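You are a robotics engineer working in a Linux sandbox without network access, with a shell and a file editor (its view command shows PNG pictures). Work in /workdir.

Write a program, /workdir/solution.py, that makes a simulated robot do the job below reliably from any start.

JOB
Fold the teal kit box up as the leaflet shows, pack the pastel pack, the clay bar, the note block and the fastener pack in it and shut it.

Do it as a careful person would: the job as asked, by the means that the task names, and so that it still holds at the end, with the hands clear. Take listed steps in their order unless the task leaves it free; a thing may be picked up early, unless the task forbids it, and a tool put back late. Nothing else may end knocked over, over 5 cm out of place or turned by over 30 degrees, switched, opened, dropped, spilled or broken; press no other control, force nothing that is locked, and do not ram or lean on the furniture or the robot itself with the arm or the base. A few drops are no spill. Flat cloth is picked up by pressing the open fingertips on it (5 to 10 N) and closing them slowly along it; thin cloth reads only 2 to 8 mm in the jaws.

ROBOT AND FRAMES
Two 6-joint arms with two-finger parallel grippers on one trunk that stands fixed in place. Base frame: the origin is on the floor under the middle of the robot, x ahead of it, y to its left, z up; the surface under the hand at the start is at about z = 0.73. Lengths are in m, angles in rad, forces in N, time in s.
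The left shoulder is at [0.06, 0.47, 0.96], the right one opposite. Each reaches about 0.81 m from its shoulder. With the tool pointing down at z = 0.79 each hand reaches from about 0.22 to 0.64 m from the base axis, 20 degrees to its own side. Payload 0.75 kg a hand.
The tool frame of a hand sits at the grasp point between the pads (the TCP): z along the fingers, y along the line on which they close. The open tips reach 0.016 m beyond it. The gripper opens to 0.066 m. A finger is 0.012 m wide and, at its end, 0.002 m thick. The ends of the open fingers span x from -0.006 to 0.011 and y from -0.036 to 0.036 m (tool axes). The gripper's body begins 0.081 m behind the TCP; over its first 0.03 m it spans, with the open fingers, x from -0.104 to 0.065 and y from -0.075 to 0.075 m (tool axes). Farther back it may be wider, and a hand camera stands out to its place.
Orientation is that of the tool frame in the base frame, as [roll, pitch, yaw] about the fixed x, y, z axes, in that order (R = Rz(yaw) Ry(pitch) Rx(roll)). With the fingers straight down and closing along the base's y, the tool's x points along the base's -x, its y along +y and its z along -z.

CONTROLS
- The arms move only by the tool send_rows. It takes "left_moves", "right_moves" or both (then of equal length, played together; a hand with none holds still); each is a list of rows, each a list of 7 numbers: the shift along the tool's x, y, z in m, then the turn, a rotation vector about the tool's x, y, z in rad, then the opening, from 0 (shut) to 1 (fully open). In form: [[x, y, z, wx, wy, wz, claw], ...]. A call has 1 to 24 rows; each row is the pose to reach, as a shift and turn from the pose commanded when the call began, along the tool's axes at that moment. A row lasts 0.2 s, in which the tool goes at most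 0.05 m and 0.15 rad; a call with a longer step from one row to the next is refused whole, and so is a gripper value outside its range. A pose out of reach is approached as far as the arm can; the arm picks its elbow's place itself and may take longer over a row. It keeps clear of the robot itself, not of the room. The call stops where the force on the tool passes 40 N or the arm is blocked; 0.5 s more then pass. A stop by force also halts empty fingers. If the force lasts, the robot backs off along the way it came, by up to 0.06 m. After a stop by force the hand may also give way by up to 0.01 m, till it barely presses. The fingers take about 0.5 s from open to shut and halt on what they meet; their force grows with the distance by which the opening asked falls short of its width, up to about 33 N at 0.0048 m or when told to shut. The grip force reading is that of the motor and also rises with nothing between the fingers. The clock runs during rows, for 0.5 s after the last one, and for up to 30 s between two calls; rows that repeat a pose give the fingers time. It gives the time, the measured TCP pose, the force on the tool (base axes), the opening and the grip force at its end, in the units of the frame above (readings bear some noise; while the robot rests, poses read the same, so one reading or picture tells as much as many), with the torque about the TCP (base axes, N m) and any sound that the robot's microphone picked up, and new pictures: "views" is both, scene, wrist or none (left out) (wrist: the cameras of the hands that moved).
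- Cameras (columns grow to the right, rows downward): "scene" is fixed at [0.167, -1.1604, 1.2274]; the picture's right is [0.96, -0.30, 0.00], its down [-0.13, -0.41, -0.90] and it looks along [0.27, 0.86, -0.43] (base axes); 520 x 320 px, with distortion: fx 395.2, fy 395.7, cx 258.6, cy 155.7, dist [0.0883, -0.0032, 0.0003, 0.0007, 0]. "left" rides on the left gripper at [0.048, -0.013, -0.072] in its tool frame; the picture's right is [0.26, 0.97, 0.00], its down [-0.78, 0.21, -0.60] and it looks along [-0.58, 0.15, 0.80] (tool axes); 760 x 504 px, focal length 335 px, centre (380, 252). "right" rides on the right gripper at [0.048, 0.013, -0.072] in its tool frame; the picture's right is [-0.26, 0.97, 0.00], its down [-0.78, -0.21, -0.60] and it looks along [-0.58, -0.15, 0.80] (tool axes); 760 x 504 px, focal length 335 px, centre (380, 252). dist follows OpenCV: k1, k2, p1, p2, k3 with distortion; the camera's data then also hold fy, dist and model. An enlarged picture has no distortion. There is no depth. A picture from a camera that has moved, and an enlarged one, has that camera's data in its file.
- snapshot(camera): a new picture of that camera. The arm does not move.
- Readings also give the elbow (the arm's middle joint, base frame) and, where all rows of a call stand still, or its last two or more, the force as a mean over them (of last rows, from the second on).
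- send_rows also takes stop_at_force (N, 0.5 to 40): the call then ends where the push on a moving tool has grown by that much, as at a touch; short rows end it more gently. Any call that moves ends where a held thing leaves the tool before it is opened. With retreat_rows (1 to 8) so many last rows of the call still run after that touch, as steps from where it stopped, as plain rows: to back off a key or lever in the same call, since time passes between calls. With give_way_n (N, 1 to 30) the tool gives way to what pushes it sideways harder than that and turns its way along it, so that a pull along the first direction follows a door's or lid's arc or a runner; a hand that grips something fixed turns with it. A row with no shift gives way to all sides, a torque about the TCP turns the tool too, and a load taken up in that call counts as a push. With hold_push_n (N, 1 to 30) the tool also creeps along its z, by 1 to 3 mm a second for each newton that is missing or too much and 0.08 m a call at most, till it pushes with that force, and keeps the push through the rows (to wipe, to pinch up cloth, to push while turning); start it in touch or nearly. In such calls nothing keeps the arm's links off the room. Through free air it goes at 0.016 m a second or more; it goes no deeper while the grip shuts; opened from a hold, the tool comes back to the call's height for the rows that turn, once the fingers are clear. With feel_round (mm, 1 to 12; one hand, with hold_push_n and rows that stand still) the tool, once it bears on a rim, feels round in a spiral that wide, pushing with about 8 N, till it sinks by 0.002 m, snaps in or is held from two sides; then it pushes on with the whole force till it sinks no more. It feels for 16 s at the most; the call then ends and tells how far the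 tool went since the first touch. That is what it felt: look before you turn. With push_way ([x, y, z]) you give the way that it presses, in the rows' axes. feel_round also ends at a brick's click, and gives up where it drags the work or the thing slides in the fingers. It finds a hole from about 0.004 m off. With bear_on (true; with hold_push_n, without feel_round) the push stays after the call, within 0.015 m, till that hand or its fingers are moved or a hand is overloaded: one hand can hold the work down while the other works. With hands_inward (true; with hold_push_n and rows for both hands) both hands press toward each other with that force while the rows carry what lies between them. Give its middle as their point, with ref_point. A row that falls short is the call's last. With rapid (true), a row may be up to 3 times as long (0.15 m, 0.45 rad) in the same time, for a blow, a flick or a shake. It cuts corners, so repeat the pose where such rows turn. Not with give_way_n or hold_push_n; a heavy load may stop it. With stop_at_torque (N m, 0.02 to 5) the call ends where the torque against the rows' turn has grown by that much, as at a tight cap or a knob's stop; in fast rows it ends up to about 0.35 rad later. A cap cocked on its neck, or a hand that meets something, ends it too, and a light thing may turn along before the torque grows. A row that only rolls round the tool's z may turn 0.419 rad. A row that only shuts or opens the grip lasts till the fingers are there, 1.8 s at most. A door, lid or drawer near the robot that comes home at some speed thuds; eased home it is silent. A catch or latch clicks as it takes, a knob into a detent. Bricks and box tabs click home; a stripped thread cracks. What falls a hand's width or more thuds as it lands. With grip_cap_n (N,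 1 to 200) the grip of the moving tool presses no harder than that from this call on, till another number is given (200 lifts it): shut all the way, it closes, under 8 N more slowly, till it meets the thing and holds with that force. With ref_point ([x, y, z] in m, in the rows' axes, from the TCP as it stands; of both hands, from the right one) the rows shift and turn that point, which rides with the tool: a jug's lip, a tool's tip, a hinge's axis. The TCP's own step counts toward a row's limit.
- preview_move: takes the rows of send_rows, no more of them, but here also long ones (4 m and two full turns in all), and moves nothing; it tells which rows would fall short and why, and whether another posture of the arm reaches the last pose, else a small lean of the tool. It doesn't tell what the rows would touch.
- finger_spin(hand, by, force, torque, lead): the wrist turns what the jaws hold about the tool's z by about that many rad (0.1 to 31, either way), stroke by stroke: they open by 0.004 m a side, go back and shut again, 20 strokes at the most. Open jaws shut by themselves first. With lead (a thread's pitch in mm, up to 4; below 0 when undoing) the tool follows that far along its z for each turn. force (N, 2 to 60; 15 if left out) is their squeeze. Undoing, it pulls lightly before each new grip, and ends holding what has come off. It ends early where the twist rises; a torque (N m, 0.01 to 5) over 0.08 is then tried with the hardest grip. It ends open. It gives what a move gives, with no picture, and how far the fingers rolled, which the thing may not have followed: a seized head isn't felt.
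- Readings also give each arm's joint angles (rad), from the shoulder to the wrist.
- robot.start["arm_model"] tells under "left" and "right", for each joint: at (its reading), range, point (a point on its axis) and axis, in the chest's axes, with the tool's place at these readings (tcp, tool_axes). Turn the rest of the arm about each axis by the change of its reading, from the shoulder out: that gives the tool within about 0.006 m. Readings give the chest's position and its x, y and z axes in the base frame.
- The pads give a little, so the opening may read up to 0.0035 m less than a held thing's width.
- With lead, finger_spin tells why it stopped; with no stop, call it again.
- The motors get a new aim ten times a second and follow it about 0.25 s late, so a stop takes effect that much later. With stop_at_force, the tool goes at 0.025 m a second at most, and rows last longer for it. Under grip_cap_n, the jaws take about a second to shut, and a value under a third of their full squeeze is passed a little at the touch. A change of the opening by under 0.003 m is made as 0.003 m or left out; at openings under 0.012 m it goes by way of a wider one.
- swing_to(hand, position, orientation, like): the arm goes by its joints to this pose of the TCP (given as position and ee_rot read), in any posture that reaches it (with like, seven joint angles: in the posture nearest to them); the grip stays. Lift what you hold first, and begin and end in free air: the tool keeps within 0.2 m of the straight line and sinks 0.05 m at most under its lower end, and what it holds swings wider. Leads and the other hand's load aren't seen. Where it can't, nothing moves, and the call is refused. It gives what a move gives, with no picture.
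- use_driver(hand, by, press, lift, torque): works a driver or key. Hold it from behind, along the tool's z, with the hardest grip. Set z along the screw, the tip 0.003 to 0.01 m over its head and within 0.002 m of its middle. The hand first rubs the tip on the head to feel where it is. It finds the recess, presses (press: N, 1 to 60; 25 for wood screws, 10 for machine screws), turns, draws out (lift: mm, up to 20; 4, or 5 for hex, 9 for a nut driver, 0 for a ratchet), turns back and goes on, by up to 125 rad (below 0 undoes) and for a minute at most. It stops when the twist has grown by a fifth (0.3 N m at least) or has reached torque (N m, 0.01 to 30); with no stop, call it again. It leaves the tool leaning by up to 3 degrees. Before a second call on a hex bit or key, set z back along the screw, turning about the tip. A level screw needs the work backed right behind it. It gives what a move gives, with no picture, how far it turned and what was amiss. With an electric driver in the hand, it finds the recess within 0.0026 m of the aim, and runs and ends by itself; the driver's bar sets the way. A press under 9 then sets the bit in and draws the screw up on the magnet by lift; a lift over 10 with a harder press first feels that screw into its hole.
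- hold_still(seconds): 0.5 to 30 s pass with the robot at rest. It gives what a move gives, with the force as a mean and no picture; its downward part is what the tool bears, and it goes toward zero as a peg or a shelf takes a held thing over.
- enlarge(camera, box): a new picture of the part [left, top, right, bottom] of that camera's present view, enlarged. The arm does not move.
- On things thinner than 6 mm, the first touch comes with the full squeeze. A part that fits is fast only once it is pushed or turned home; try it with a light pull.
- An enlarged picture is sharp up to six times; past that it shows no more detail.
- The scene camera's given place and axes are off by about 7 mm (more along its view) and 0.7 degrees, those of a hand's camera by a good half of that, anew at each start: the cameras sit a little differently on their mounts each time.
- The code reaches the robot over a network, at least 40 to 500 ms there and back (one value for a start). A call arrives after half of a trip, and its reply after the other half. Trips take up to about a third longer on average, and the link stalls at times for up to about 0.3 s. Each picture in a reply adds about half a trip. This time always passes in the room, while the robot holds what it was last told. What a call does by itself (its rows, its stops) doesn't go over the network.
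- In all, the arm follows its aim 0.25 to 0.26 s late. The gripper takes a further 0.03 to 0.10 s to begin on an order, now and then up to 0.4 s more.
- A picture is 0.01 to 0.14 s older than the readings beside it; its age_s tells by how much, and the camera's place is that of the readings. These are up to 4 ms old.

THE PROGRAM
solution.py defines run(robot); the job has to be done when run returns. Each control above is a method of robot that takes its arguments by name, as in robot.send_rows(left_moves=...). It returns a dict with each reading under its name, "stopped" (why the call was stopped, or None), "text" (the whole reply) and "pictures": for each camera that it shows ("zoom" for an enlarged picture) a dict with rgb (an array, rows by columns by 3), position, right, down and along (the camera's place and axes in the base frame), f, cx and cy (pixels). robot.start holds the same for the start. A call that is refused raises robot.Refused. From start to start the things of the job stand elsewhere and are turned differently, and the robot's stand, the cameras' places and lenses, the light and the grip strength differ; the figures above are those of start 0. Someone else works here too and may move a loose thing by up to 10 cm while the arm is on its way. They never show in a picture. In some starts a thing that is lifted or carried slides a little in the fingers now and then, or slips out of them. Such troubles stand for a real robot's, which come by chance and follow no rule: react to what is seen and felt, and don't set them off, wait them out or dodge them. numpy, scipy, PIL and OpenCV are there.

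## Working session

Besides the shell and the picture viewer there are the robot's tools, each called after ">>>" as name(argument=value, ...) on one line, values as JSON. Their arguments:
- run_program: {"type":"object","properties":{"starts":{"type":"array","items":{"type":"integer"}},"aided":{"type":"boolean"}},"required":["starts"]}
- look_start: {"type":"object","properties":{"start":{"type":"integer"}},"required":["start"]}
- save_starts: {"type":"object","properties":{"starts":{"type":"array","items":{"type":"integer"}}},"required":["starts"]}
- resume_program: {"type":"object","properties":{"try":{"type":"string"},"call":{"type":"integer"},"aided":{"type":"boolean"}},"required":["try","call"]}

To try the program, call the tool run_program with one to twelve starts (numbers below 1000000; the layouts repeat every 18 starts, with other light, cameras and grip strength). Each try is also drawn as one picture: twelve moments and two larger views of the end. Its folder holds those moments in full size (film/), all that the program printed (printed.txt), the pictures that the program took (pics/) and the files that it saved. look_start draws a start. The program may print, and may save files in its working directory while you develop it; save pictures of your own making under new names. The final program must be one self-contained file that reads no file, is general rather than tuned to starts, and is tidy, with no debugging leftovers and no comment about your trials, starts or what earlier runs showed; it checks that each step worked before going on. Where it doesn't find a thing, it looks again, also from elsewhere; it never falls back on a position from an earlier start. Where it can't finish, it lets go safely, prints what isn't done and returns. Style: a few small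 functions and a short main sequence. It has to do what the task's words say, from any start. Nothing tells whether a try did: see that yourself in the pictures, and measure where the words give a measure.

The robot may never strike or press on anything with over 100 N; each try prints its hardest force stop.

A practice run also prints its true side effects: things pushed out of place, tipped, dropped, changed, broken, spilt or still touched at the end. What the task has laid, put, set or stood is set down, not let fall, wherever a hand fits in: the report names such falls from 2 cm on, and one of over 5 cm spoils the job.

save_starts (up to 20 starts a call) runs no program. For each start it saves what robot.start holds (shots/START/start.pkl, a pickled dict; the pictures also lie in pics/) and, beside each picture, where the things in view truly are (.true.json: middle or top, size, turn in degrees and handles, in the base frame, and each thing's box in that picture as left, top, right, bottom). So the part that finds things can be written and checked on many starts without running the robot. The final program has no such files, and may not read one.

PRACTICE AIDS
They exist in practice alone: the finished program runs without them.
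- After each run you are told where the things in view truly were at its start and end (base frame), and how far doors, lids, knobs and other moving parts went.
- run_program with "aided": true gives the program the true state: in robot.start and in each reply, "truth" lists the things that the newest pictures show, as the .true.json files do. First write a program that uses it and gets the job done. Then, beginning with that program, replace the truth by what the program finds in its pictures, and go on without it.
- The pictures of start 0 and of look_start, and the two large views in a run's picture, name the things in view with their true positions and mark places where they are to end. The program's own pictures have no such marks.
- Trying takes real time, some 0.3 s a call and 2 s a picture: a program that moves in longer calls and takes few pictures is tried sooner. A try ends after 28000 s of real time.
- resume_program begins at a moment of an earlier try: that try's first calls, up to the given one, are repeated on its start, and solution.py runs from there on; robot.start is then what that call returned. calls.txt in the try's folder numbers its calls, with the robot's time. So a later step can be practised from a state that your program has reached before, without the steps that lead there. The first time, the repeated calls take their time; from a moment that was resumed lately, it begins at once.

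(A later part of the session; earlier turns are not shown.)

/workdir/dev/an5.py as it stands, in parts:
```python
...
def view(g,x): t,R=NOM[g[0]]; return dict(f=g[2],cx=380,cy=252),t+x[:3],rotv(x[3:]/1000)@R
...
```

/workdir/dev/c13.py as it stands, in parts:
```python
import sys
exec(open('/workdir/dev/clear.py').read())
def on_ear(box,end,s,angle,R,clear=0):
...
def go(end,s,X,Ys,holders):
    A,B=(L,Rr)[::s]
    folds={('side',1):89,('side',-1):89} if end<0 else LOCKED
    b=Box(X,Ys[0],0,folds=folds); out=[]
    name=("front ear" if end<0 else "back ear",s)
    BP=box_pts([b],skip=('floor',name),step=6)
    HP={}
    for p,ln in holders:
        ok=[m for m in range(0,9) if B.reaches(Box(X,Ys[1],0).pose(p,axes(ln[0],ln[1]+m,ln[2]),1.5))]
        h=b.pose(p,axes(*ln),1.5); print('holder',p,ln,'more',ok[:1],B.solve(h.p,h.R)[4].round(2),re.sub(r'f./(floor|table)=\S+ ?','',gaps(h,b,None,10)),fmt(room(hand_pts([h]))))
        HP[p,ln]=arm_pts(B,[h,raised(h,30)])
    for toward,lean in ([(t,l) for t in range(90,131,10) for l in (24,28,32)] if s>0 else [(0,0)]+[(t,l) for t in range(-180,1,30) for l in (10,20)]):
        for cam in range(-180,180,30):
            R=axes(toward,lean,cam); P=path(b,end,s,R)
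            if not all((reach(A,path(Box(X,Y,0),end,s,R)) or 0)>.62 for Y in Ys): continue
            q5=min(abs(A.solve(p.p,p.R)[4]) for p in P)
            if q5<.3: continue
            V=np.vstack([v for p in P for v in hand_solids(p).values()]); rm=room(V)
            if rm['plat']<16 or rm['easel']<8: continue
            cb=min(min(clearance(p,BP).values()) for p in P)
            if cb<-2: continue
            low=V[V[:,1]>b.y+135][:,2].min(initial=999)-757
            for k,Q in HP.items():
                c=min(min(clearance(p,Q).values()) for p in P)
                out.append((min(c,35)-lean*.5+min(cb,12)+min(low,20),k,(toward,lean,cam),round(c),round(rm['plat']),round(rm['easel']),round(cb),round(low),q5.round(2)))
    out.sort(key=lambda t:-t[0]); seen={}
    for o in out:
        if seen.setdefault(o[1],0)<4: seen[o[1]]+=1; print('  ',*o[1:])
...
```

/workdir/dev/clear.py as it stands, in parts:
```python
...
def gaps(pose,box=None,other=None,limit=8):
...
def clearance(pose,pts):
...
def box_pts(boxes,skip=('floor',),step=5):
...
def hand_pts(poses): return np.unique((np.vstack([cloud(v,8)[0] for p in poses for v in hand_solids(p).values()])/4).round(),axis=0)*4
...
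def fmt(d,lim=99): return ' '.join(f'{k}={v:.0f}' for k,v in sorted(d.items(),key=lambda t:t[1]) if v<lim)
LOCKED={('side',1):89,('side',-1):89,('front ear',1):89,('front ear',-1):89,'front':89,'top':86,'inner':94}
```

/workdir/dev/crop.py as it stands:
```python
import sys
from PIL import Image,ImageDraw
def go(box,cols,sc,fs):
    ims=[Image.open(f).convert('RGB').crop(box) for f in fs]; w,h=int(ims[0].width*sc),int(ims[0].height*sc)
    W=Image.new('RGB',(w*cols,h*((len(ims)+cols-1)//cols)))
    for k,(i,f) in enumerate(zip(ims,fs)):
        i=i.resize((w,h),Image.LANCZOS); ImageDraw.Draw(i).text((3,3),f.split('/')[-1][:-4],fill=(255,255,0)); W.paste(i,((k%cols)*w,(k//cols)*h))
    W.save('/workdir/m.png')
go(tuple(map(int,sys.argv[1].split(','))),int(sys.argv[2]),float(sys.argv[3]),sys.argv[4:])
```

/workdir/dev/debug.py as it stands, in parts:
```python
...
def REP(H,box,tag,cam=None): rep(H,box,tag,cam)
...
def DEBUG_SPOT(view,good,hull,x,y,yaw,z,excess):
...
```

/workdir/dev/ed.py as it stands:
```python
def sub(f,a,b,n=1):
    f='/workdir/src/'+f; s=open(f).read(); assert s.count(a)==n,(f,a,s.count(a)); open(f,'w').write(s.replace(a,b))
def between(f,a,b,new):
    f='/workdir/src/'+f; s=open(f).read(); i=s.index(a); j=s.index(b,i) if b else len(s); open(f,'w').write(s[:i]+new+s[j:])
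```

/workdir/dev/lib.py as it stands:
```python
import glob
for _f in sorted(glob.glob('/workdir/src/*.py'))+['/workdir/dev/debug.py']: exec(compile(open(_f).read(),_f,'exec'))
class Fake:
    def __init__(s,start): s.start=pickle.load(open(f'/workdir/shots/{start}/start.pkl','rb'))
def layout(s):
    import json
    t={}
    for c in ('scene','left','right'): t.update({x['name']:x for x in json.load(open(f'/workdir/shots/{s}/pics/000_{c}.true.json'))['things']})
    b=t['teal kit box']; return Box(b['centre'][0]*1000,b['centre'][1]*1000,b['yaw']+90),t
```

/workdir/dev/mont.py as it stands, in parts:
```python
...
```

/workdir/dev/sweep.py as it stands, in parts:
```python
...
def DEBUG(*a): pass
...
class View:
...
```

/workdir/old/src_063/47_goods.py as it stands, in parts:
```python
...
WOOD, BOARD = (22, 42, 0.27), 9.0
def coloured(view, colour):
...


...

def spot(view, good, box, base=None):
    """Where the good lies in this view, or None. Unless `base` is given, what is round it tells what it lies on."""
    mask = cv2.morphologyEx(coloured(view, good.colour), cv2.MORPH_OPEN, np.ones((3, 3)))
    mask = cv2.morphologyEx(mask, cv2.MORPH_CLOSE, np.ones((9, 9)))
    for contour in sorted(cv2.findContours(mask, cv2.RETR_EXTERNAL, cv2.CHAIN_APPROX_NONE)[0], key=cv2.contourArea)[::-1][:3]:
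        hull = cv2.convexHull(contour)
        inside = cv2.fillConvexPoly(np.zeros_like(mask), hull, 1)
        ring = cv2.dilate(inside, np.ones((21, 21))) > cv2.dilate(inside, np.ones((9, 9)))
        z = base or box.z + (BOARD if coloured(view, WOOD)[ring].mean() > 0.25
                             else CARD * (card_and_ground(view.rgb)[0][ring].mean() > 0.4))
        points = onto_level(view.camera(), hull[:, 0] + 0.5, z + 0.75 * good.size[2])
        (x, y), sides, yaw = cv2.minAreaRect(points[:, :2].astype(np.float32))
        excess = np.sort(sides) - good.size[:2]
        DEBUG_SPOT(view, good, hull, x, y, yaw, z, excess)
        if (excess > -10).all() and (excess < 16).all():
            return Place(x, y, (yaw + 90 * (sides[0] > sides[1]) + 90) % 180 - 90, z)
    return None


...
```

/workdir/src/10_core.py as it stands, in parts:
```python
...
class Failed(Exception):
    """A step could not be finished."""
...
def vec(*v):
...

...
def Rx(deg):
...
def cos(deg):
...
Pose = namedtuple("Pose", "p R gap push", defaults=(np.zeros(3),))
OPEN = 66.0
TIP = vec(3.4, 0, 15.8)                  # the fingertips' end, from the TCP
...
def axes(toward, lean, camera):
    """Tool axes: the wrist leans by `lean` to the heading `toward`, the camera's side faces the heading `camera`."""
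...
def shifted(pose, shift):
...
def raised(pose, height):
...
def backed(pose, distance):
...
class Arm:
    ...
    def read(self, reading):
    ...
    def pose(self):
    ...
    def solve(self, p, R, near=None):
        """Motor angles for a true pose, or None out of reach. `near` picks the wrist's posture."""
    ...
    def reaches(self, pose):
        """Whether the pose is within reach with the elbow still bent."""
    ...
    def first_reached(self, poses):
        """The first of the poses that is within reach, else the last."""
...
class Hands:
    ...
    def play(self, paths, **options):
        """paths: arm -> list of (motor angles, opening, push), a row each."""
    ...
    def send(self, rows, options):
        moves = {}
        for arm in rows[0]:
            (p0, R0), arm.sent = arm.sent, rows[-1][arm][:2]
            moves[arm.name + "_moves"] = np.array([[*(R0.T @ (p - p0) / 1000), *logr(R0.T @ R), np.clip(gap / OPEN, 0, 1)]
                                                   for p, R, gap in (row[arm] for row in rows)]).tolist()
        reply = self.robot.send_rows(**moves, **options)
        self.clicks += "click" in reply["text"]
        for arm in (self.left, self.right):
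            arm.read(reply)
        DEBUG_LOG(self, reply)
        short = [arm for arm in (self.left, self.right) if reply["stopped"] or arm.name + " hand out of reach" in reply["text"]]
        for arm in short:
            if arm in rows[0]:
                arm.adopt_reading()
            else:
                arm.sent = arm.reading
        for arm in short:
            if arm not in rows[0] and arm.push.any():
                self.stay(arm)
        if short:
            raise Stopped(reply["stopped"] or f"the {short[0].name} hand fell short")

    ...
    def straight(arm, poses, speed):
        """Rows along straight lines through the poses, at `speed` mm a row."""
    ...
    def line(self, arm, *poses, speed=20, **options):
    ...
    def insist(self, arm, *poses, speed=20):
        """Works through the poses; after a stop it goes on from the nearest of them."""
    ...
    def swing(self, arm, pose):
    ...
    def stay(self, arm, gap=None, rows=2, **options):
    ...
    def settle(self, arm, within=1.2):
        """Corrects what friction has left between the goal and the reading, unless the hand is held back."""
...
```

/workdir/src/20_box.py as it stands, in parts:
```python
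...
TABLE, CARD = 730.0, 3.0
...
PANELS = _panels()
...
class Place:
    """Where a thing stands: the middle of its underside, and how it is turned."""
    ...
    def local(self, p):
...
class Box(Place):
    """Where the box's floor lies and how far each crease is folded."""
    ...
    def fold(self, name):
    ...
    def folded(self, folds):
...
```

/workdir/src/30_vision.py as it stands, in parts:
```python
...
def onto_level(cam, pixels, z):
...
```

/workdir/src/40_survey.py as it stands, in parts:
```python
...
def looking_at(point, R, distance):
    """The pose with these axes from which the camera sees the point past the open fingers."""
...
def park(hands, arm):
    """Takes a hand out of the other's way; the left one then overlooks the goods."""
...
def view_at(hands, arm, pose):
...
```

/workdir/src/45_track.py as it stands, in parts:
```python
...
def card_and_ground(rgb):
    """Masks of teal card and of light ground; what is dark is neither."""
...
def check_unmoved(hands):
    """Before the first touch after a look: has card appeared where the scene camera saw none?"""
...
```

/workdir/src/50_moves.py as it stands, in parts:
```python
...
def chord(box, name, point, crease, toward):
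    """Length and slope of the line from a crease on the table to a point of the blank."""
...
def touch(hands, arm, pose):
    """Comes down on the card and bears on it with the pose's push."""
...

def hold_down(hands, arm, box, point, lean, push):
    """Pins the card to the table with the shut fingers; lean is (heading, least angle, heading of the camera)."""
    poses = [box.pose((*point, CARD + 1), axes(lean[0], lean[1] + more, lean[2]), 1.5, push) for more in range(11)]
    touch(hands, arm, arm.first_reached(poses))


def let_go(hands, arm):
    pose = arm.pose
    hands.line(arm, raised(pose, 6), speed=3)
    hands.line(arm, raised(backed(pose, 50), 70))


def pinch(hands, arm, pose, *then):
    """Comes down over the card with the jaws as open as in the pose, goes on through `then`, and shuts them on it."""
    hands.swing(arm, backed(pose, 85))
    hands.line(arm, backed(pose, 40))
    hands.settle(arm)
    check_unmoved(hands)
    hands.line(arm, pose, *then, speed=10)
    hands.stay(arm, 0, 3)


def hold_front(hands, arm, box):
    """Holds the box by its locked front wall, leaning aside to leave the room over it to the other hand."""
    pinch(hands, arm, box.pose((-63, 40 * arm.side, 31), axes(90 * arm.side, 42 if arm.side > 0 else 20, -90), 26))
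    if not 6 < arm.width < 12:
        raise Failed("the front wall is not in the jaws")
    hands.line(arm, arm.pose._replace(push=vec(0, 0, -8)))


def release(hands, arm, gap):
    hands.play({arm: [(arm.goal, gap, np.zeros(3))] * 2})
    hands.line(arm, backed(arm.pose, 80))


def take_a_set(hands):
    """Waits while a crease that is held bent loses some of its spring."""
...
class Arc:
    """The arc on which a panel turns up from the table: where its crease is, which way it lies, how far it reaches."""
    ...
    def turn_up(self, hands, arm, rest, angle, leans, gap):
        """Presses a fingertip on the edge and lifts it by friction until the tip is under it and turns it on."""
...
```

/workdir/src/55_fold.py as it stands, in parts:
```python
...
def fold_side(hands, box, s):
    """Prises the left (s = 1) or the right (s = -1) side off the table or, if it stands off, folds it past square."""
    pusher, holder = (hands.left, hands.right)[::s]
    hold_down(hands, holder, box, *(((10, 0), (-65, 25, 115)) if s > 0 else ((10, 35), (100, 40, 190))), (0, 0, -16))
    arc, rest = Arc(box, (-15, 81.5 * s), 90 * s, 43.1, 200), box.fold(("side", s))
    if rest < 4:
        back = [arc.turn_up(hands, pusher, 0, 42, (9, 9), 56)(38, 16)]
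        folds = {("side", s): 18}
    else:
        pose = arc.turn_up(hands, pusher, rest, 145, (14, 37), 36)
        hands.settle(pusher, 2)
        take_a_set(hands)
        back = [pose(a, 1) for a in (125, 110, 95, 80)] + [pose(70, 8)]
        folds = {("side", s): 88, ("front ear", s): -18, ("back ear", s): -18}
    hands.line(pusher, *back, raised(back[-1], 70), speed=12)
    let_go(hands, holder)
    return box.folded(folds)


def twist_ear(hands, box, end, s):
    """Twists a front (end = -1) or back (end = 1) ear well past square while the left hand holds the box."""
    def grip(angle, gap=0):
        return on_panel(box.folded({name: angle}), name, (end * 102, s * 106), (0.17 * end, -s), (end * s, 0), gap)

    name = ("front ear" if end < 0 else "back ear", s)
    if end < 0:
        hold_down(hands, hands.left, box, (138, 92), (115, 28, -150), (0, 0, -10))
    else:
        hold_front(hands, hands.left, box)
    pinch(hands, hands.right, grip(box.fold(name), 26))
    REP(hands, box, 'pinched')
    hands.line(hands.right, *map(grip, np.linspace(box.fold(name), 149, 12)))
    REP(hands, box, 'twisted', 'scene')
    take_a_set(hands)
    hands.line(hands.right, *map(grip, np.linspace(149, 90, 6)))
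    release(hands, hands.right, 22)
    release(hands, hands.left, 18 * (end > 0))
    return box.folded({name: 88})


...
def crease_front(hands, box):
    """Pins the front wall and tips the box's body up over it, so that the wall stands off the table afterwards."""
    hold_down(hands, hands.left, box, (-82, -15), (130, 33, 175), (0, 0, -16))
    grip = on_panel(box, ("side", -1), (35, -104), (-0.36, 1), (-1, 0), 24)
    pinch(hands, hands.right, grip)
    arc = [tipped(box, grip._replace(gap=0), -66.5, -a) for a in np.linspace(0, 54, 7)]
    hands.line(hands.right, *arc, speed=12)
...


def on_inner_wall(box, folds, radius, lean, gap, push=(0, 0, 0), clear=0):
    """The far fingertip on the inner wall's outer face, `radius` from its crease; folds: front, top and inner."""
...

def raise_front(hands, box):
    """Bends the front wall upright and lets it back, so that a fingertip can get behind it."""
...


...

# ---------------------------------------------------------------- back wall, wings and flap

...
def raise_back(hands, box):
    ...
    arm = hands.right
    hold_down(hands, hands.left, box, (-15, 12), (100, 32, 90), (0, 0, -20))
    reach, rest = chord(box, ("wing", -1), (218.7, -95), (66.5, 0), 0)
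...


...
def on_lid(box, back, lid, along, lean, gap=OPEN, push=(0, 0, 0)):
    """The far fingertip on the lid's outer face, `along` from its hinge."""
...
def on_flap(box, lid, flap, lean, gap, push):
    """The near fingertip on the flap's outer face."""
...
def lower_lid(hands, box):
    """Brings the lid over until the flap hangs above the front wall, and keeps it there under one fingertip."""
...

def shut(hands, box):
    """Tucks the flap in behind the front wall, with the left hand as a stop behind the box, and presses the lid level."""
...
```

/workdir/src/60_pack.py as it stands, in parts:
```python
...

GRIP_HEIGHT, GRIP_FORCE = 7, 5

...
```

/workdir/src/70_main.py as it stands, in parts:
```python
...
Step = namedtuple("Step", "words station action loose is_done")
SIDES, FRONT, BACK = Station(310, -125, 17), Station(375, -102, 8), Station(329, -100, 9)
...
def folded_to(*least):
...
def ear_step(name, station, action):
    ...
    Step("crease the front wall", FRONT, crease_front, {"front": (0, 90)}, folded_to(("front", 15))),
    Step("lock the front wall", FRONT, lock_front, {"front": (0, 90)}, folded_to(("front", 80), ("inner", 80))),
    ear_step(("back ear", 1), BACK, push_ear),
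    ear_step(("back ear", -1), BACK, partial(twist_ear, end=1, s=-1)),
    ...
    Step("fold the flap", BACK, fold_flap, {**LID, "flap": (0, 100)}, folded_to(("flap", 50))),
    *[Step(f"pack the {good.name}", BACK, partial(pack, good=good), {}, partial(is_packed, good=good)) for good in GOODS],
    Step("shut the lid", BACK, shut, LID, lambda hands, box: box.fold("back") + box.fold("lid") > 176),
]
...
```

```bash
cd /workdir && sed -n 12,30p dev/e20.py | cut -c1-260; python3 dev/crop.py 130,70,330,220 1 3 runs/063_start7/pics/347_scene.png && cp m.png /tmp/a.png && python3 dev/mont.py 2 0.6 runs/063_start7/pics/354_right.png runs/063_start7/pics/356_right.png && python3 - <<'E'
import cv2,numpy as np
a=cv2.imread('/tmp/a.png'); b=cv2.imread('/workdir/m.png'); h=max(a.shape[0],b.shape[0])
cv2.imwrite('/workdir/m.png',np.hstack([cv2.copyMakeBorder(x,0,h-x.shape[0],0,0,0) for x in (a,b)]))
E
cat > dev/c15.py <<'E'
exec(open('/workdir/dev/clear.py').read())
F={('side',1):88,('side',-1):88,('front ear',1):89,('front ear',-1):89}
b=Box(380,-105,0,folds=F); reach_=90.5
arc=Arc(b,(-66.5,-42),180,reach_,260,tilt=16)
for ln in ((108,32,10),(100,32,10)):
  h=b.pose((38,15,4),axes(*ln),1.5); print(ln,L.solve(h.p,h.R).round(2))
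  for a in (60,70,80,90,98):
    p=arc.pose(a,np.interp(a,(55,85),(15,15)),np.interp(a,(50,98),(2,15)),66); bb=b.folded({'front':a})
    print(a,b.local(p.p).round(),re.sub(r'f./(floor|table)=\S+ ?','',gaps(p,bb,h,14)),'| L:',re.sub(r'f./(floor|table)=\S+ ?','',gaps(h,bb,None,25)))
E
python3 dev/c15.py
```

```text
    checkpoint('ears',H,box=box)
    crease_front(H,box); box=look(H,box,{'front':(0,90)}); park(H,Rr)
    checkpoint('creased',H,box=box)
    hold_down(H,L,pressing(box,38,12,100,32,10)._replace(push=vec(-2,0,-21)))
    raise_front(H,box); LOUD[0]=True
    checkpoint('hooked',H,box=box)
    roll_front(H,box)
    checkpoint('squeezed',H,box=box)
    let_go(H,L)
    p=box.pose((-59,25,51),axes(90,35,90),1.5)
    H.swing(L,raised(backed(p,30),30)); H.line(L,raised(p,6)); H.settle(L)
    H.line(L,p._replace(push=vec(0,0,-10)),speed=3); H.stay(L); rep(H,box,f'press','left')
    for cap in (12,7):
        H.stay(Rr,0,6,grip_cap_n=cap); rep(H,box,f'cap{cap}','left')
    for f in (18,26):
        H.line(L,p._replace(push=vec(0,0,-f)),speed=3); H.stay(L); rep(H,box,f'press{f}','left')
    H.stay(Rr,30,3,grip_cap_n=200); rep(H,box,'open','left')
    H.line(L,raised(p,4),raised(backed(p,30),30)); rep(H,box,'off','left')
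    release(H,Rr,30); rep(H,box,'free','right')
(108, 32, 10) [-1.   1.   1.  -0.3  0.6  2.2]
60 [-78. -43.  67.] f+/inner=-1 | L: f-/LS=4 rail/LS=11 mount/inner=15 f-/LBE=16 f+/back=21 cam/LBE=21 f-/back=21 mount/top=23 cam/LS=23
70 [-63. -43.  75.] f+/inner=-1 | L: f-/LS=4 mount/inner=6 rail/LS=11 f-/LBE=16 f+/back=21 cam/LBE=21 f-/back=21 cam/LS=23 mount/top=23
80 [-49. -44.  81.] f+/inner=-0 f-/o.rail=25 | L: mount/inner=-7 f-/LS=4 rail/LS=11 f-/LBE=16 f+/back=21 cam/LBE=21 f-/back=21 mount/top=22 cam/LS=23 mount/front=25
90 [-36. -44.  84.] f+/inner=0 f-/o.rail=22 | L: mount/inner=-6 f-/LS=4 rail/LS=11 f-/LBE=16 f+/back=21 cam/LBE=21 f-/back=21 cam/LS=23 mount/top=23
98 [-26. -44.  85.] f+/inner=-0 f-/o.rail=22 | L: mount/inner=1 f-/LS=4 rail/LS=11 f-/LBE=16 f+/back=21 cam/LBE=21 f-/back=21 mount/top=21 cam/LS=23 wrist/inner=24
(100, 32, 10) [-0.9  1.1  1.  -0.4  0.6  2.3]
60 [-78. -43.  67.] f+/inner=-1 | L: f-/LS=3 rail/LS=12 f-/LBE=13 cam/LBE=18 f+/back=19 f-/back=19 cam/LS=21 rail/LBE=23 mount/inner=24
70 [-63. -43.  75.] f+/inner=-1 | L: f-/LS=3 rail/LS=12 f-/LBE=13 mount/inner=14 cam/LBE=18 f+/back=19 f-/back=19 cam/LS=21 rail/LBE=23
80 [-49. -44.  81.] f+/inner=-0 | L: mount/inner=2 f-/LS=3 rail/LS=12 f-/LBE=13 cam/LBE=18 f+/back=19 f-/back=19 cam/LS=21 rail/LBE=23
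90 [-36. -44.  84.] f+/inner=0 f-/o.rail=24 | L: mount/inner=-4 f-/LS=3 rail/LS=12 f-/LBE=13 cam/LBE=18 f+/back=19 f-/back=19 cam/LS=21 rail/LBE=23
98 [-26. -44.  85.] f+/inner=-0 f-/o.rail=24 | L: mount/inner=3 f-/LS=3 rail/LS=12 f-/LBE=13 cam/LBE=18 f+/back=19 f-/back=19 cam/LS=21 rail/LBE=23
```

View /workdir/m.png

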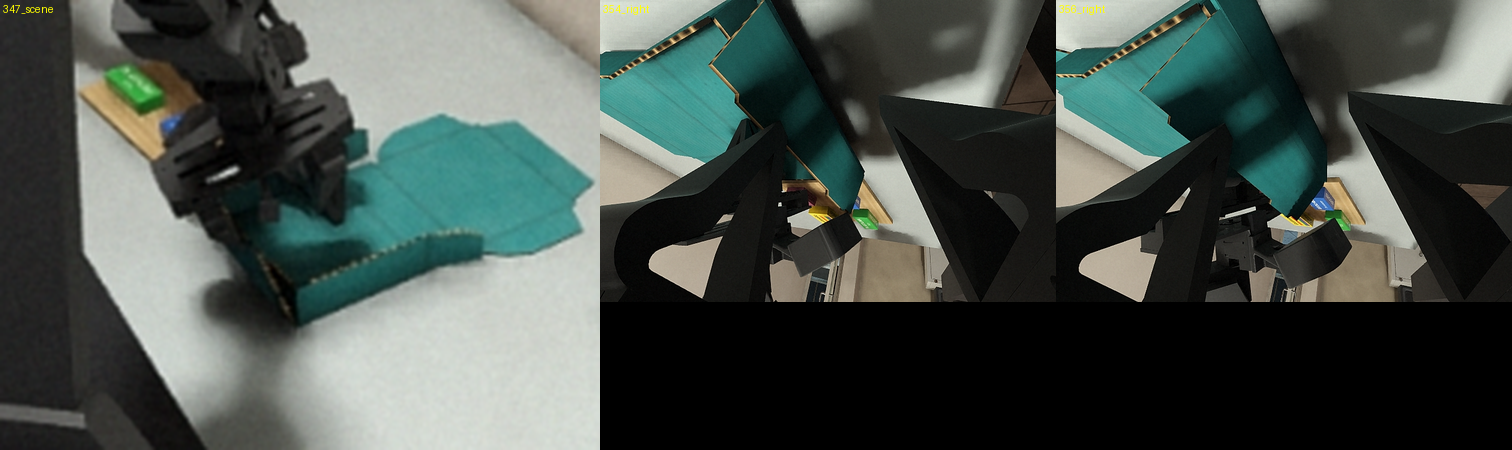

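```bash
cd /workdir && cat > dev/c15.py <<'E'
exec(open('/workdir/dev/clear.py').read())
F={('side',1):88,('side',-1):88,('front ear',1):89,('front ear',-1):89}
b=Box(379,-106,0,folds=F); arc=Arc(b,(-66.5,-42),180,90.5,260,tilt=16)
P=[arc.pose(a,15,np.interp(a,(50,98),(2,15)),66) for a in (60,80,94)]
st=[((89,10,10),50),((89,30,13),60),((88,50,13),60),((87,67,13),60),((87,84,13),60),((88,96,17),60)]
P+=[on_inner_wall(b,f,34,18,g) for f,g in st]
for inner,lean,radius in ((30,12,37),(44,5,41),(56,-3,43)):
    far=b.local(on_inner_wall(b,(90,96,inner),radius,0,0).p); P.append(on_inner_wall(b,(90,96,inner),radius,lean,(far[0]+68)/cos(lean)+3))
HP=hand_pts(P)
states=[(a,0,0) for a in (70,80,90,94)]+[f for f,_ in st]+[(90,96,30),(90,96,56)]
PP=box_pts([b.folded(dict(zip(('front','top','inner'),f))) for f in states],skip=[k for k in PANELS if k not in('inner','top')],step=4)
WP=box_pts([b.folded({('back ear',1):-15})],skip=[k for k in PANELS if k not in(('side',1),('back ear',1))],step=4)
out=[]
for u in (34,42):
 for v in (-10,0,10,20,30):
  for t in range(80,126,9):
   for l in (26,30,34,38,42):
    for c in range(-180,180,15):
        R=axes(t,l,c); h=b.pose((u,v,4),R,1.5)
        if not L.reaches(Box(381,-112,0).pose((u,v,4),R,1.5)) or abs(L.solve(h.p,h.R)[4])<.3: continue
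        w=min(clearance(h,WP).values())
        if w<1: continue
        p=min(clearance(h,PP).values())
        if p<3: continue
        k=min(clearance(h,HP).values())
        out.append((round(min(p,w+6,k-6),1),(u,v),(t,l,c),round(p),round(w),round(k),bool(L.reaches(Box(379,-149,0).pose((u,v,4),R,1.5)))))
out.sort(reverse=True)
for o in out[:12]: print(*o)
print('far'); 
for o in [o for o in out if o[-1]][:6]: print(*o)
E
time python3 dev/c15.py
```

```text
Traceback (most recent call last):
  File "/workdir/dev/c15.py", line 20, in <module>
    if not L.reaches(Box(381,-112,0).pose((u,v,4),R,1.5)) or abs(L.solve(h.p,h.R)[4])<.3: continue
                                                                 ~~~~~~~~~~~~~~~~^^^
TypeError: 'NoneType' object is not subscriptable

real	0m1.059s
user	0m0.806s
sys	0m0.089s
```

```bash
cd /workdir && sed -i 's/or abs(L.solve(h.p,h.R)\[4\])<.3/or not L.reaches(h) or abs(L.solve(h.p,h.R)[4])<.3/' dev/c15.py && time python3 dev/c15.py
```

```text
11.1 (42, 20) (89, 30, -180) 12 5 31 False
10.4 (42, 20) (80, 38, 90) 10 5 35 False
10.2 (42, 10) (89, 34, -180) 10 8 29 False
9.9 (42, 10) (89, 34, 165) 10 4 21 False
9.5 (42, 20) (89, 30, 0) 9 5 29 False
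9.5 (34, 10) (89, 30, -135) 11 3 27 False
9.5 (34, 10) (89, 30, -150) 10 3 24 False
8.8 (34, 20) (89, 26, 0) 9 10 20 False
8.6 (42, 10) (89, 38, -180) 9 3 32 False
8.5 (42, 10) (89, 34, -165) 9 3 26 False
8.5 (42, 0) (89, 38, -150) 11 2 30 False
8.4 (34, 20) (89, 30, 0) 8 5 28 False
far
real	0m5.547s
user	0m5.376s
sys	0m0.165s
```

```bash
cd /workdir && sed -e 's/Box(381,-112,0)/Box(379,-149,0)/; s/for u in (34,42)/for u in (20,28,36,44)/; s/if w<1/if w<-6/; s/if p<3/if p<0/; s/for l in (26,30,34,38,42)/for l in (30,34,38,42,46)/; s/for v in (-10,0,10,20,30)/for v in (0,10,20,30)/; s/out\[:12\]/out[:14]/; /far/d; /if o\[-1\]/d' dev/c15.py > dev/c16.py; python3 dev/c16.py
```

```text
  File "/workdir/dev/c16.py", line 8
    HP=hand_pts(P)
    ^^
IndentationError: expected an indented block after 'for' statement on line 7
```

```bash
cd /workdir && sed -e 's/Box(381,-112,0)/Box(379,-149,0)/; s/for u in (34,42)/for u in (20,28,36,44)/; s/if w<1/if w<-6/; s/if p<3/if p<0/; s/for l in (26,30,34,38,42)/for l in (30,34,38,42,46)/; s/for v in (-10,0,10,20,30)/for v in (0,10,20,30)/; s/out\[:12\]/out[:14]/; /^print(.far/d; /if o\[-1\]/d' dev/c15.py > dev/c16.py; python3 dev/c16.py
```

```text
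2.8 (28, 30) (98, 30, 0) 8 -3 13 True
2.6 (20, 20) (98, 34, 15) 3 -2 14 True
2.4 (36, 10) (98, 42, 135) 5 -4 11 True
2.2 (36, 20) (107, 34, 135) 3 -2 8 True
2.0 (36, 0) (98, 46, -45) 2 -4 13 True
2.0 (28, 10) (98, 42, 135) 2 -4 11 True
2.0 (28, 10) (98, 38, -135) 3 -4 23 True
1.9 (28, 20) (98, 34, 0) 2 0 12 True
1.8 (44, 20) (107, 34, -120) 3 -4 32 True
1.7 (44, 20) (116, 34, -30) 4 -4 10 True
1.7 (36, 20) (116, 34, -30) 2 -4 10 True
1.6 (36, 20) (116, 30, -30) 2 -1 9 True
1.6 (28, 20) (98, 34, 15) 2 -2 15 True
1.4 (20, 10) (89, 42, 15) 6 -5 22 True
```

```bash
cd /workdir && python3 - <<'E'
s=open('dev/c15.py').read(); exec(s[:s.index('out=[]')])
for pt in ((42,20),(42,26),(36,24)):
 for t0,l0,c0,dt,dl,dc in ((89,29,180,2,.5,6),(89,29,180,2,.5,2),(89,28,180,3,.5,8),(89,28,0,1.5,.5,0)):
  o=[]
  for Y in (-106,-125,-149):
    for m in range(0,30):
        R=axes(t0+dt*m,l0+dl*m,c0+dc*m)
        if L.reaches(Box(379,Y,0).pose((*pt,4),R,1.5)): break
    h=b.pose((*pt,4),R,1.5); o.append(f'm{m} '+'/'.join(str(round(min(clearance(h,Q).values()))) for Q in (PP,WP,HP)))
  print(pt,(t0,l0,c0,dt,dl,dc),*o,sep='  ')
E
```

```text
(42, 20)  (89, 29, 180, 2, 0.5, 6)  m0 12/6/30  m3 6/-1/24  m9 5/-4/30
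(42, 20)  (89, 29, 180, 2, 0.5, 2)  m0 12/6/30  m3 7/2/29  m10 -2/-3/30
(42, 20)  (89, 28, 180, 3, 0.5, 8)  m0 13/8/28  m3 6/-1/22  m8 -5/-1/29
(42, 20)  (89, 28, 0, 1.5, 0.5, 0)  m0 10/8/24  m3 5/6/28  m11 -6/1/15
(42, 26)  (89, 29, 180, 2, 0.5, 6)  m0 15/1/35  m2 9/-3/32  m8 9/-9/30
(42, 26)  (89, 29, 180, 2, 0.5, 2)  m0 15/1/35  m2 10/-1/33  m8 -1/-6/34
(42, 26)  (89, 28, 180, 3, 0.5, 8)  m0 15/3/34  m2 6/-4/28  m7 7/-6/30
(42, 26)  (89, 28, 0, 1.5, 0.5, 0)  m0 12/3/30  m1 11/2/31  m9 -1/-3/19
(36, 24)  (89, 29, 180, 2, 0.5, 6)  m0 10/3/32  m1 7/0/30  m7 5/-6/25
(36, 24)  (89, 29, 180, 2, 0.5, 2)  m0 10/3/32  m1 8/2/32  m7 -2/-4/30
(36, 24)  (89, 28, 180, 3, 0.5, 8)  m0 10/4/32  m1 6/1/29  m6 5/-5/25
(36, 24)  (89, 28, 0, 1.5, 0.5, 0)  m0 11/4/28  m0 11/4/28  m8 1/-1/17
```

```bash
cd /workdir && python3 dev/mont.py 3 0.62 runs/063_start7/spot{15,17,23,03,12,28}.jpg
```

```text
(no output)
```

View /workdir/m.png

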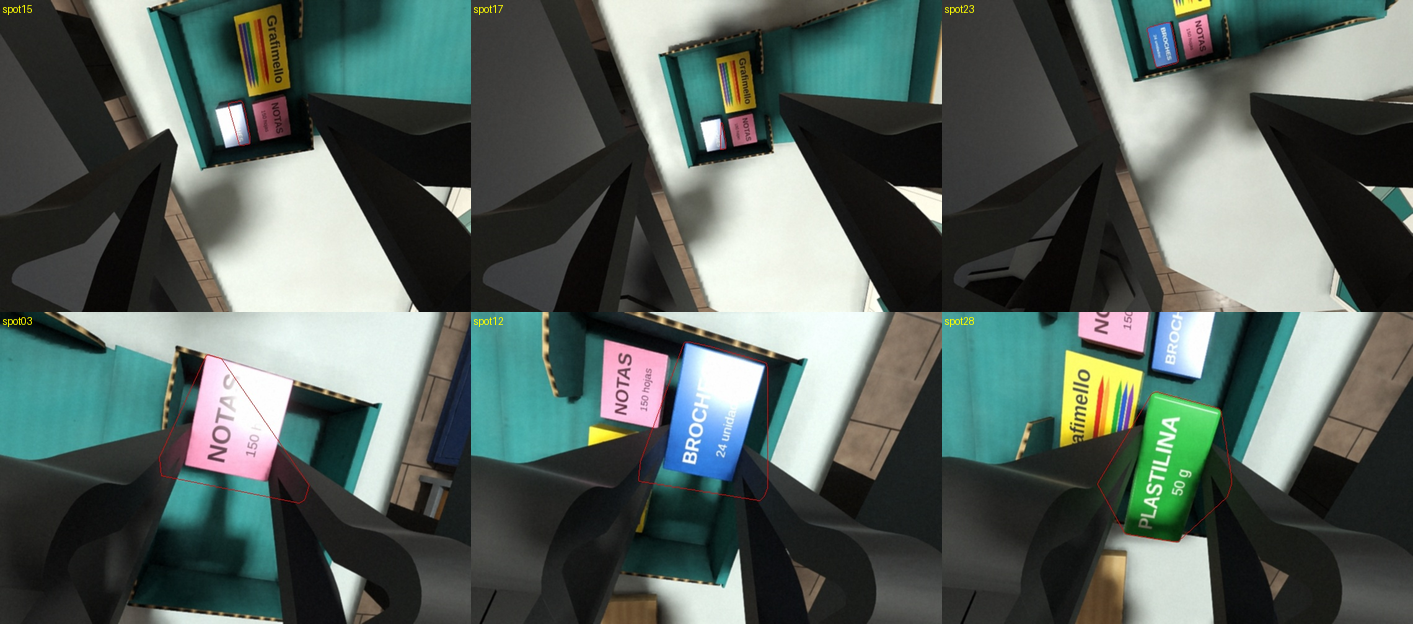

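```bash
cd /workdir && python3 - <<'E'
exec(open('dev/ed.py').read())
# ---- holder with a range of leans
between('50_moves.py','def hold_down(','def let_go','''def hold_down(hands, arm, box, point, lean, force, change=(0, 10, 0)):
    """Pins the card to the table with the shut fingers. `lean` gives their axes, which may change so much for reach."""
    touch(hands, arm, arm.first_reached([box.pose((*point, CARD + 1), axes(*(lean + f * vec(*change))), 1.5, (0, 0, -force))
                                         for f in np.linspace(0, 1, 11)]))


''')
sub('55_fold.py','((10, 35), (100, 40, 190))), (0, 0, -16))','((10, 35), (100, 40, 190))), 16)')
sub('55_fold.py','(115, 28, -150), (0, 0, -10))','(115, 28, -150), 10)')
sub('55_fold.py','(130, 33, 175), (0, 0, -16))','(130, 33, 175), 16)')
sub('55_fold.py','(100, 32, 90), (0, 0, -20))','(100, 32, 90), 20)')
# ---- grip force is always given
between('50_moves.py','def pinch(','def hold_front','''def pinch(hands, arm, pose, *then, force=FULL_GRIP):
    """Comes down over the card with the jaws as open as in the pose, goes on through `then`, and shuts them on it."""
    hands.swing(arm, backed(pose, 85))
    hands.line(arm, backed(pose, 40))
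    hands.settle(arm)
    check_unmoved(hands)
    hands.line(arm, pose, *then, speed=10)
    hands.stay(arm, 0, 3 if force == FULL_GRIP else 7, grip_cap_n=force)


''')
sub('50_moves.py','42 if arm.side > 0 else 20, -90), 26))','42 if arm.side > 0 else 20, -90), 26), force=14)')
sub('50_moves.py','if not 6 < arm.width < 12','if not 6 < arm.width < 14')
sub('50_moves.py','hands.play({arm: [(arm.goal, gap, np.zeros(3))] * 2})','hands.play({arm: [(arm.goal, gap, np.zeros(3))] * 2}, grip_cap_n=FULL_GRIP)')
sub('50_moves.py','grip_cap_n=200','grip_cap_n=FULL_GRIP')
sub('10_core.py','OPEN = 66.0','OPEN, FULL_GRIP = 66.0, 200')
sub('10_core.py','self.clicks += "click" in reply["text"]','self.clicks += reply["text"].count("click")')
between('55_fold.py','def raise_front(','# ---------------------------------------------------------------- back wall','''def hold_floor(hands, box):
    """The left hand pins the floor, out of the way of the front wall's panels and of the right hand."""
    hold_down(hands, hands.left, box, (42, 20), (89, 29, 180), 22, change=(22, 5.5, 66))


def raise_front(hands, box):
    """Bends the front wall upright and lets it back, so that a fingertip can get behind it."""
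    hold_floor(hands, box)
    reach, rest = chord(box, "inner", (-157, 0), (-66.5, 0), 180)
    pose = Arc(box, (-66.5, -42), 180, reach, 260, tilt=16).turn_up(hands, hands.right, rest, 96, (2, 15), OPEN)
    back = [pose(85, 1), pose(70, 1), pose(55, 1), pose(45, 6)]
    hands.line(hands.right, *back, raised(back[-1], 50), speed=12)
    let_go(hands, hands.left)
    return box.folded({"front": 48})


def roll_front(hands, box):
    """Rolls the top and the inner wall over the ears with one fingertip, and squeezes both walls together."""
    arm, rest = hands.right, [box.fold(name) for name in ("front", "top", "inner")]
    start = on_inner_wall(box, rest, 33, 14, 2, clear=20)
    hands.swing(arm, raised(start, 50))
    hands.line(arm, start)
    hands.settle(arm)
    hands.line(arm, on_inner_wall(box, rest, 33, 14, 2, clear=6), speed=5)
    hands.insist(arm, on_inner_wall(box, np.maximum((70, 3, 3), rest), 34, 18, 20, (2, 0, 0), 2), speed=6)
    for folds, gap, push in (((89, 10, 10), 50, (3, 0, -1)), ((89, 30, 13), 60, (3, 0, -4)), ((88, 50, 13), 60, (1, 0, -6)),
                             ((87, 67, 13), 60, (0, 0, -7)), ((87, 84, 13), 60, (-1, 0, -7)), ((88, 96, 17), 60, (-2, 0, -7))):
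        hands.insist(arm, on_inner_wall(box, np.maximum(folds, rest), 34, 18, gap, push), speed=6)
        REP(hands, box, str(folds), 'right')
    for inner, lean, radius in ((30, 12, 37), (44, 5, 41), (56, -3, 43)):
        far = box.local(on_inner_wall(box, (90, 96, inner), radius, 0, 0).p)
        pose = on_inner_wall(box, (90, 96, inner), radius, lean, (far[0] + 68) / cos(lean) + 3, (0, 0, -9))
        hands.insist(arm, pose, speed=5)
    hands.insist(arm, box.pose((-62, -42, 7), box.R.T @ pose.R, 0), speed=3)
    hands.stay(arm, 0, 4)
    REP(hands, box, 'squeezed', 'right')


def press_front(hands, box, meanwhile=lambda: None):
    """Presses on the front wall's top, lightly at first and then so hard that the inner wall goes right down."""
    arm, top = hands.left, box.pose((-60, 25, 51), axes(90, 35, 90), 1.5)
    hands.swing(arm, raised(backed(top, 30), 30))
    hands.line(arm, raised(top, 6))
    hands.settle(arm)
    check_unmoved(hands)
    hands.line(arm, top._replace(push=vec(0, 0, -10)), speed=3)
    meanwhile()
    for force in (18, 26):
        hands.line(arm, top._replace(push=vec(0, 0, -force)), speed=3)
        hands.stay(arm)
        REP(hands, box, f'press {force} clicks {hands.clicks}', 'left')
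    hands.line(arm, raised(top, 4), raised(backed(top, 30), 30))
    return box.folded({"front": 89, "top": 88, "inner": 92})


def lock_front(hands, box):
    """Brings the inner wall down and presses its tabs into the floor's slots while the squeeze on it is eased."""
    def ease():
        for force in (12, 7):
            hands.stay(hands.right, 0, 6, grip_cap_n=force)

    if box.fold("inner") < 70:
        hold_floor(hands, box)
        roll_front(hands, box)
        let_go(hands, hands.left)
    else:
        pinch(hands, hands.right, box.pose((-60, -42, 8), Rx(16) @ axes(0, 0, -90), 40))
    box = press_front(hands, box, ease)
    release(hands, hands.right, 30)
    return box


''')
between('70_main.py','    Step("lock the front wall"','    ear_step(("back ear", 1)','''    Step("raise the front wall", FRONT, raise_front, {"front": (0, 90)}, folded_to(("front", 40))),
    Step("lock the front wall", FRONT, lock_front, {"front": (0, 90), "top": (0, 96), "inner": (0, 102)},
         lambda hands, box: hands.clicks > 0 and box.fold("front") > 80),
''')
sub('70_main.py','''    *[Step(f"pack the''','''    Step("press the front wall home", BACK, press_front, {}, folded_to(("front", 84))),
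    *[Step(f"pack the''')
sub('70_main.py','box.fold("lid") > 176','box.fold("lid") > 178')
# ---- lid
between('55_fold.py','def shut(',None,'''def tuck_flap(hands, box):
    """Tucks the flap in behind the front wall, with the left hand as a stop behind the box."""
    stop = box.pose((82, 25, 33), axes(90, 40, -90), 1.5)
    over = shifted(raised(backed(stop, 50), 50), box.R @ vec(15, 0, 0))
    hands.line(hands.left, raised(hands.left.pose, 30))
    hands.swing(hands.left, over)
    hands.line(hands.left, shifted(stop, box.R @ vec(8, 0, 0)))
    hands.settle(hands.left)
    hands.line(hands.left, stop, speed=3)
    REP(hands, box, 'stop', 'scene')
    poses = [on_flap(box, lid, flap, lean, gap, (force, 0, -1)) for lid, flap, lean, gap, force in
             ((58, 66, 0, 34, 0), (63, 88, -5, 40, 1), (69, 108, -9, 44, 3), (75, 110, -10, 48, 3), (79, 105, -10, 52, 2))]
    poses += [on_lid(box, 90, lid, 72, lean, gap, (0, 0, -4)) for lid, lean, gap in ((80, -3, 62), (84, 4, OPEN), (87, 8, OPEN))]
    for pose in poses:
        hands.play({hands.left: [(hands.left.goal, 1.5, pose.push * (-1, -1, 0))],
                    hands.right: hands.straight(hands.right, [pose], 5)})
        REP(hands, box, 'tuck', 'scene')
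    hands.line(hands.left, shifted(stop, box.R @ vec(12, 0, 0)), over)


def shut(hands, box):
    """Shuts the lid and presses it level; a lid that is nearly shut is only pressed, and a little lower."""
    if box.fold("back") + box.fold("lid") < 168:
        lower_lid(hands, box)
        tuck_flap(hands, box)
        hands.line(hands.right, on_lid(box, 90, 90, 72, 8, push=(0, 0, -4)), speed=2)
    else:
        touch(hands, hands.right, on_lid(box, 90, 92, 100, 12, push=(0, 0, -4)))
    REP(hands, box, 'level', 'scene')
    take_a_set(hands)
    let_go(hands, hands.right)
    return box.folded({"back": 87, "lid": 93, "flap": 86})
''')
# ---- goods
between('47_goods.py','def spot(',None,'''def patches(view, good):
    """Outlines of the patches of the good's colour: first as they are, then with the glare that they touch."""
    colour, bright = coloured(view, good.colour), view.rgb.max(2)
    if colour.any():
        colour &= bright > 0.35 * np.percentile(bright[colour > 0], 90)
    glare = (bright > 170) & ((view.rgb / view.arm.white).min(2) > 0.6 * bright)
    for mask in (colour, colour | glare):
        mask = cv2.morphologyEx(cv2.morphologyEx(mask, cv2.MORPH_OPEN, np.ones((5, 5))), cv2.MORPH_CLOSE, np.ones((9, 9)))
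        for contour in cv2.findContours(mask, cv2.RETR_LIST, cv2.CHAIN_APPROX_NONE)[0]:
            hull = cv2.convexHull(contour)
            inside = cv2.fillConvexPoly(np.zeros_like(mask), hull, 1)
            if inside.sum() > 400 and colour[inside > 0].mean() > 0.15:
                yield hull, inside


def spot(view, good, box, base=None):
    """Where the good lies in this view, or None. Unless `base` is given, what is round it tells what it lies on."""
    for hull, inside in patches(view, good):
        ring = cv2.dilate(inside, np.ones((21, 21))) > cv2.dilate(inside, np.ones((9, 9)))
        z = base or box.z + (BOARD if coloured(view, WOOD)[ring].mean() > 0.25
                             else CARD * (card_and_ground(view.rgb)[0][ring].mean() > 0.3))
        points = onto_level(view.camera(), hull[:, 0] + 0.5, z + good.size[2] - 2)
        (x, y), sides, yaw = cv2.minAreaRect(points[:, :2].astype(np.float32))
        excess = np.sort(sides) - good.size[:2]
        DEBUG_SPOT(view, good, hull, x, y, yaw, z, excess)
        if (excess > -5).all() and (excess < 10).all():
            return Place(x, y, yaw + 90 * (sides[0] > sides[1]), z)
    return None


def find_good(hands, good, box, near):
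    """Looks for the good near that point and then round about, from several sides because of glare."""
    points = [near[:2], (380, box.y + 240), (box.x, box.y), (300, 260), (460, 200), (box.x + 120, box.y + 60), (box.x, box.y - 120)]
    for x, y in points:
        arm, other = (hands.left, hands.right)[::1 if y > box.y + 55 else -1]
        park(hands, other)
        for toward, lean in ((90, 22), (90, 40), (160, 25)):
            pose = looking_at(vec(x, y, box.z), axes(toward * arm.side, lean, -90 * arm.side), 330)
            place = arm.reaches(pose) and spot(view_at(hands, arm, pose), good, box)
            if place:
                return place
    raise Failed(f"the {good.name} is not found")
''')
between('60_pack.py','GRIP_HEIGHT, GRIP',None,'''GRIP_HEIGHT, GRIP_FORCE, CARRY_HEIGHT = 7, 5, 62

# The hand that takes a good, its axes in the good's frame, and whether that frame is turned end for end.
Grasp = namedtuple("Grasp", "arm R flip")


def slot_of(box, good):
    x, y, z = box.origin + box.R @ vec(*good.slot, CARD)
    return Place(x, y, box.yaw, z)


def holding(grasp, good, place, gap, height=0):
    return place.pose((0, good.grip, GRIP_HEIGHT + height), grasp.R, gap)


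def aligned(place, slot, flip):
    """The good's place, with the turn taken that is nearest to the slot's, or the other one."""
    off = (place.yaw - slot.yaw + 90) % 180 - 90
    return Place(place.x, place.y, slot.yaw + off - 180 * flip * np.sign(off), place.z)


def can_carry(grasp, good, place, slot):
    """Whether the hand gets all the way from the place to the slot without a joint coming to its end."""
    place = aligned(place, slot, grasp.flip)
    way = np.linspace((place.x, place.y, place.yaw, place.z), (slot.x, slot.y, slot.yaw, slot.z), 25)
    return all(grasp.arm.reaches(holding(grasp, good, Place(*at), 0, height)) for at in way for height in (0, CARRY_HEIGHT))


def choose_grasp(hands, good, place, slot):
    """The grasp with the least lean that brings the good to its slot; the left hand is preferred."""
    leans = sorted([(lean, hands.left) for lean in range(16, 46, 2)] + [(lean, hands.right) for lean in range(12, 30, 2)],
                   key=lambda option: option[0] - 6 * option[1].side)
    for flip in (0, 1):
        for lean, arm in leans:
            for camera in (-90, 90):
                grasp = Grasp(arm, axes(90 * arm.side, lean, camera * arm.side), flip)
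                if can_carry(grasp, good, place, slot):
                    return grasp
    raise Failed(f"the {good.name} is out of reach")


def look_closely(hands, box, good, grasp, place):
    """Makes sure from just above it that the good is still there; gives its place."""
    over = holding(grasp, good, place, OPEN, 60)
    hands.swing(grasp.arm, raised(over, 50))
    for aside in (0, -55, 55):
        hands.line(grasp.arm, shifted(over, place.R @ vec(aside, 0, abs(aside) / 2)))
        hands.settle(grasp.arm)
        seen = spot(View(hands, grasp.arm), good, box)
        if seen and np.linalg.norm(seen.origin - place.origin) < 15:
            return aligned(seen, place, 0)
    raise Failed(f"the {good.name} has been moved")


def pick(hands, box, good, grasp, place):
    """Takes the good gently and lifts it over the box's walls."""
    arm, gap = grasp.arm, min(OPEN, good.size[0] + (8 if (np.abs(box.local(place.origin)) < 80).all() else 20))
    hands.line(arm, *[holding(grasp, good, place, gap, height) for height in (50, 22, 0)], speed=10)
    hands.settle(arm, 2)
    hands.stay(arm, 0, 8, grip_cap_n=GRIP_FORCE)
    REP(hands, box, 'gripped')
    if abs(arm.width + 1 - good.size[0]) > 5:
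        raise Failed(f"the {good.name} is not in the jaws")
    hands.line(arm, raised(arm.pose, box.z + CARRY_HEIGHT - arm.pose.p[2]), speed=12)


def put(hands, box, good, grasp):
    """Carries the good to its slot, allows for how it sits in the jaws, and sets it down."""
    arm, slot = grasp.arm, slot_of(box, good)
    grip = holding(grasp, good, slot, 0)
    hands.line(arm, raised(grip, box.z + CARRY_HEIGHT - grip.p[2]), speed=14)
    hands.settle(arm)
    if arm.width < good.size[0] - 7:
        raise Failed(f"the {good.name} has slipped out")
    check_unmoved(hands)
    tip = arm.tip(arm.q)[0]
    if held := spot(View(hands, arm), good, box, tip[2] - GRIP_HEIGHT):
        off = slot.local(held.origin + arm.pose.p - tip)[1]
        grip = shifted(grip, box.R @ vec(0, -np.clip(off, -15, 15), 0))
    hands.line(arm, raised(grip, 25), speed=10)
    hands.line(arm, raised(grip, -1), speed=4)
    REP(hands, box, 'set', 'scene')
    hands.stay(arm, arm.width + 5, 4, grip_cap_n=FULL_GRIP)
    hands.line(arm, raised(arm.pose, 20), speed=5)
    hands.line(arm, raised(arm.pose, 70))


def pack(hands, box, good):
    slot, place = slot_of(box, good), find_good(hands, good, box, (380, box.y + 240))
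    grasp = choose_grasp(hands, good, place, slot)
    park(hands, hands.right if grasp.arm is hands.left else hands.left)
    pick(hands, box, good, grasp, look_closely(hands, box, good, grasp, aligned(place, slot, grasp.flip)))
    put(hands, box, good, grasp)
    return box


def is_packed(hands, box, good):
    """Whether the good lies in its slot, clear of where the lid's wings and flap come down."""
    place = find_good(hands, good, box, box.origin)
    corners = box.local(place.origin + vec((1, 1, 0), (1, -1, 0), (-1, 1, 0), (-1, -1, 0)) * good.size / 2 @ place.R.T)
    DEBUG("  lies", good.name, slot_of(box, good).local(place.origin), corners.min(0), corners.max(0))
    return (np.linalg.norm(place.origin - slot_of(box, good).origin) < 16
            and np.abs(corners[:, 1]).max() < 76 and corners[:, 0].min() > -50)
''')
E
grep -n "check_unmoved" src/60_pack.py; sed -n 1,200p src/70_main.py | head -5 >/dev/null
```

```text
79:    check_unmoved(hands)
```

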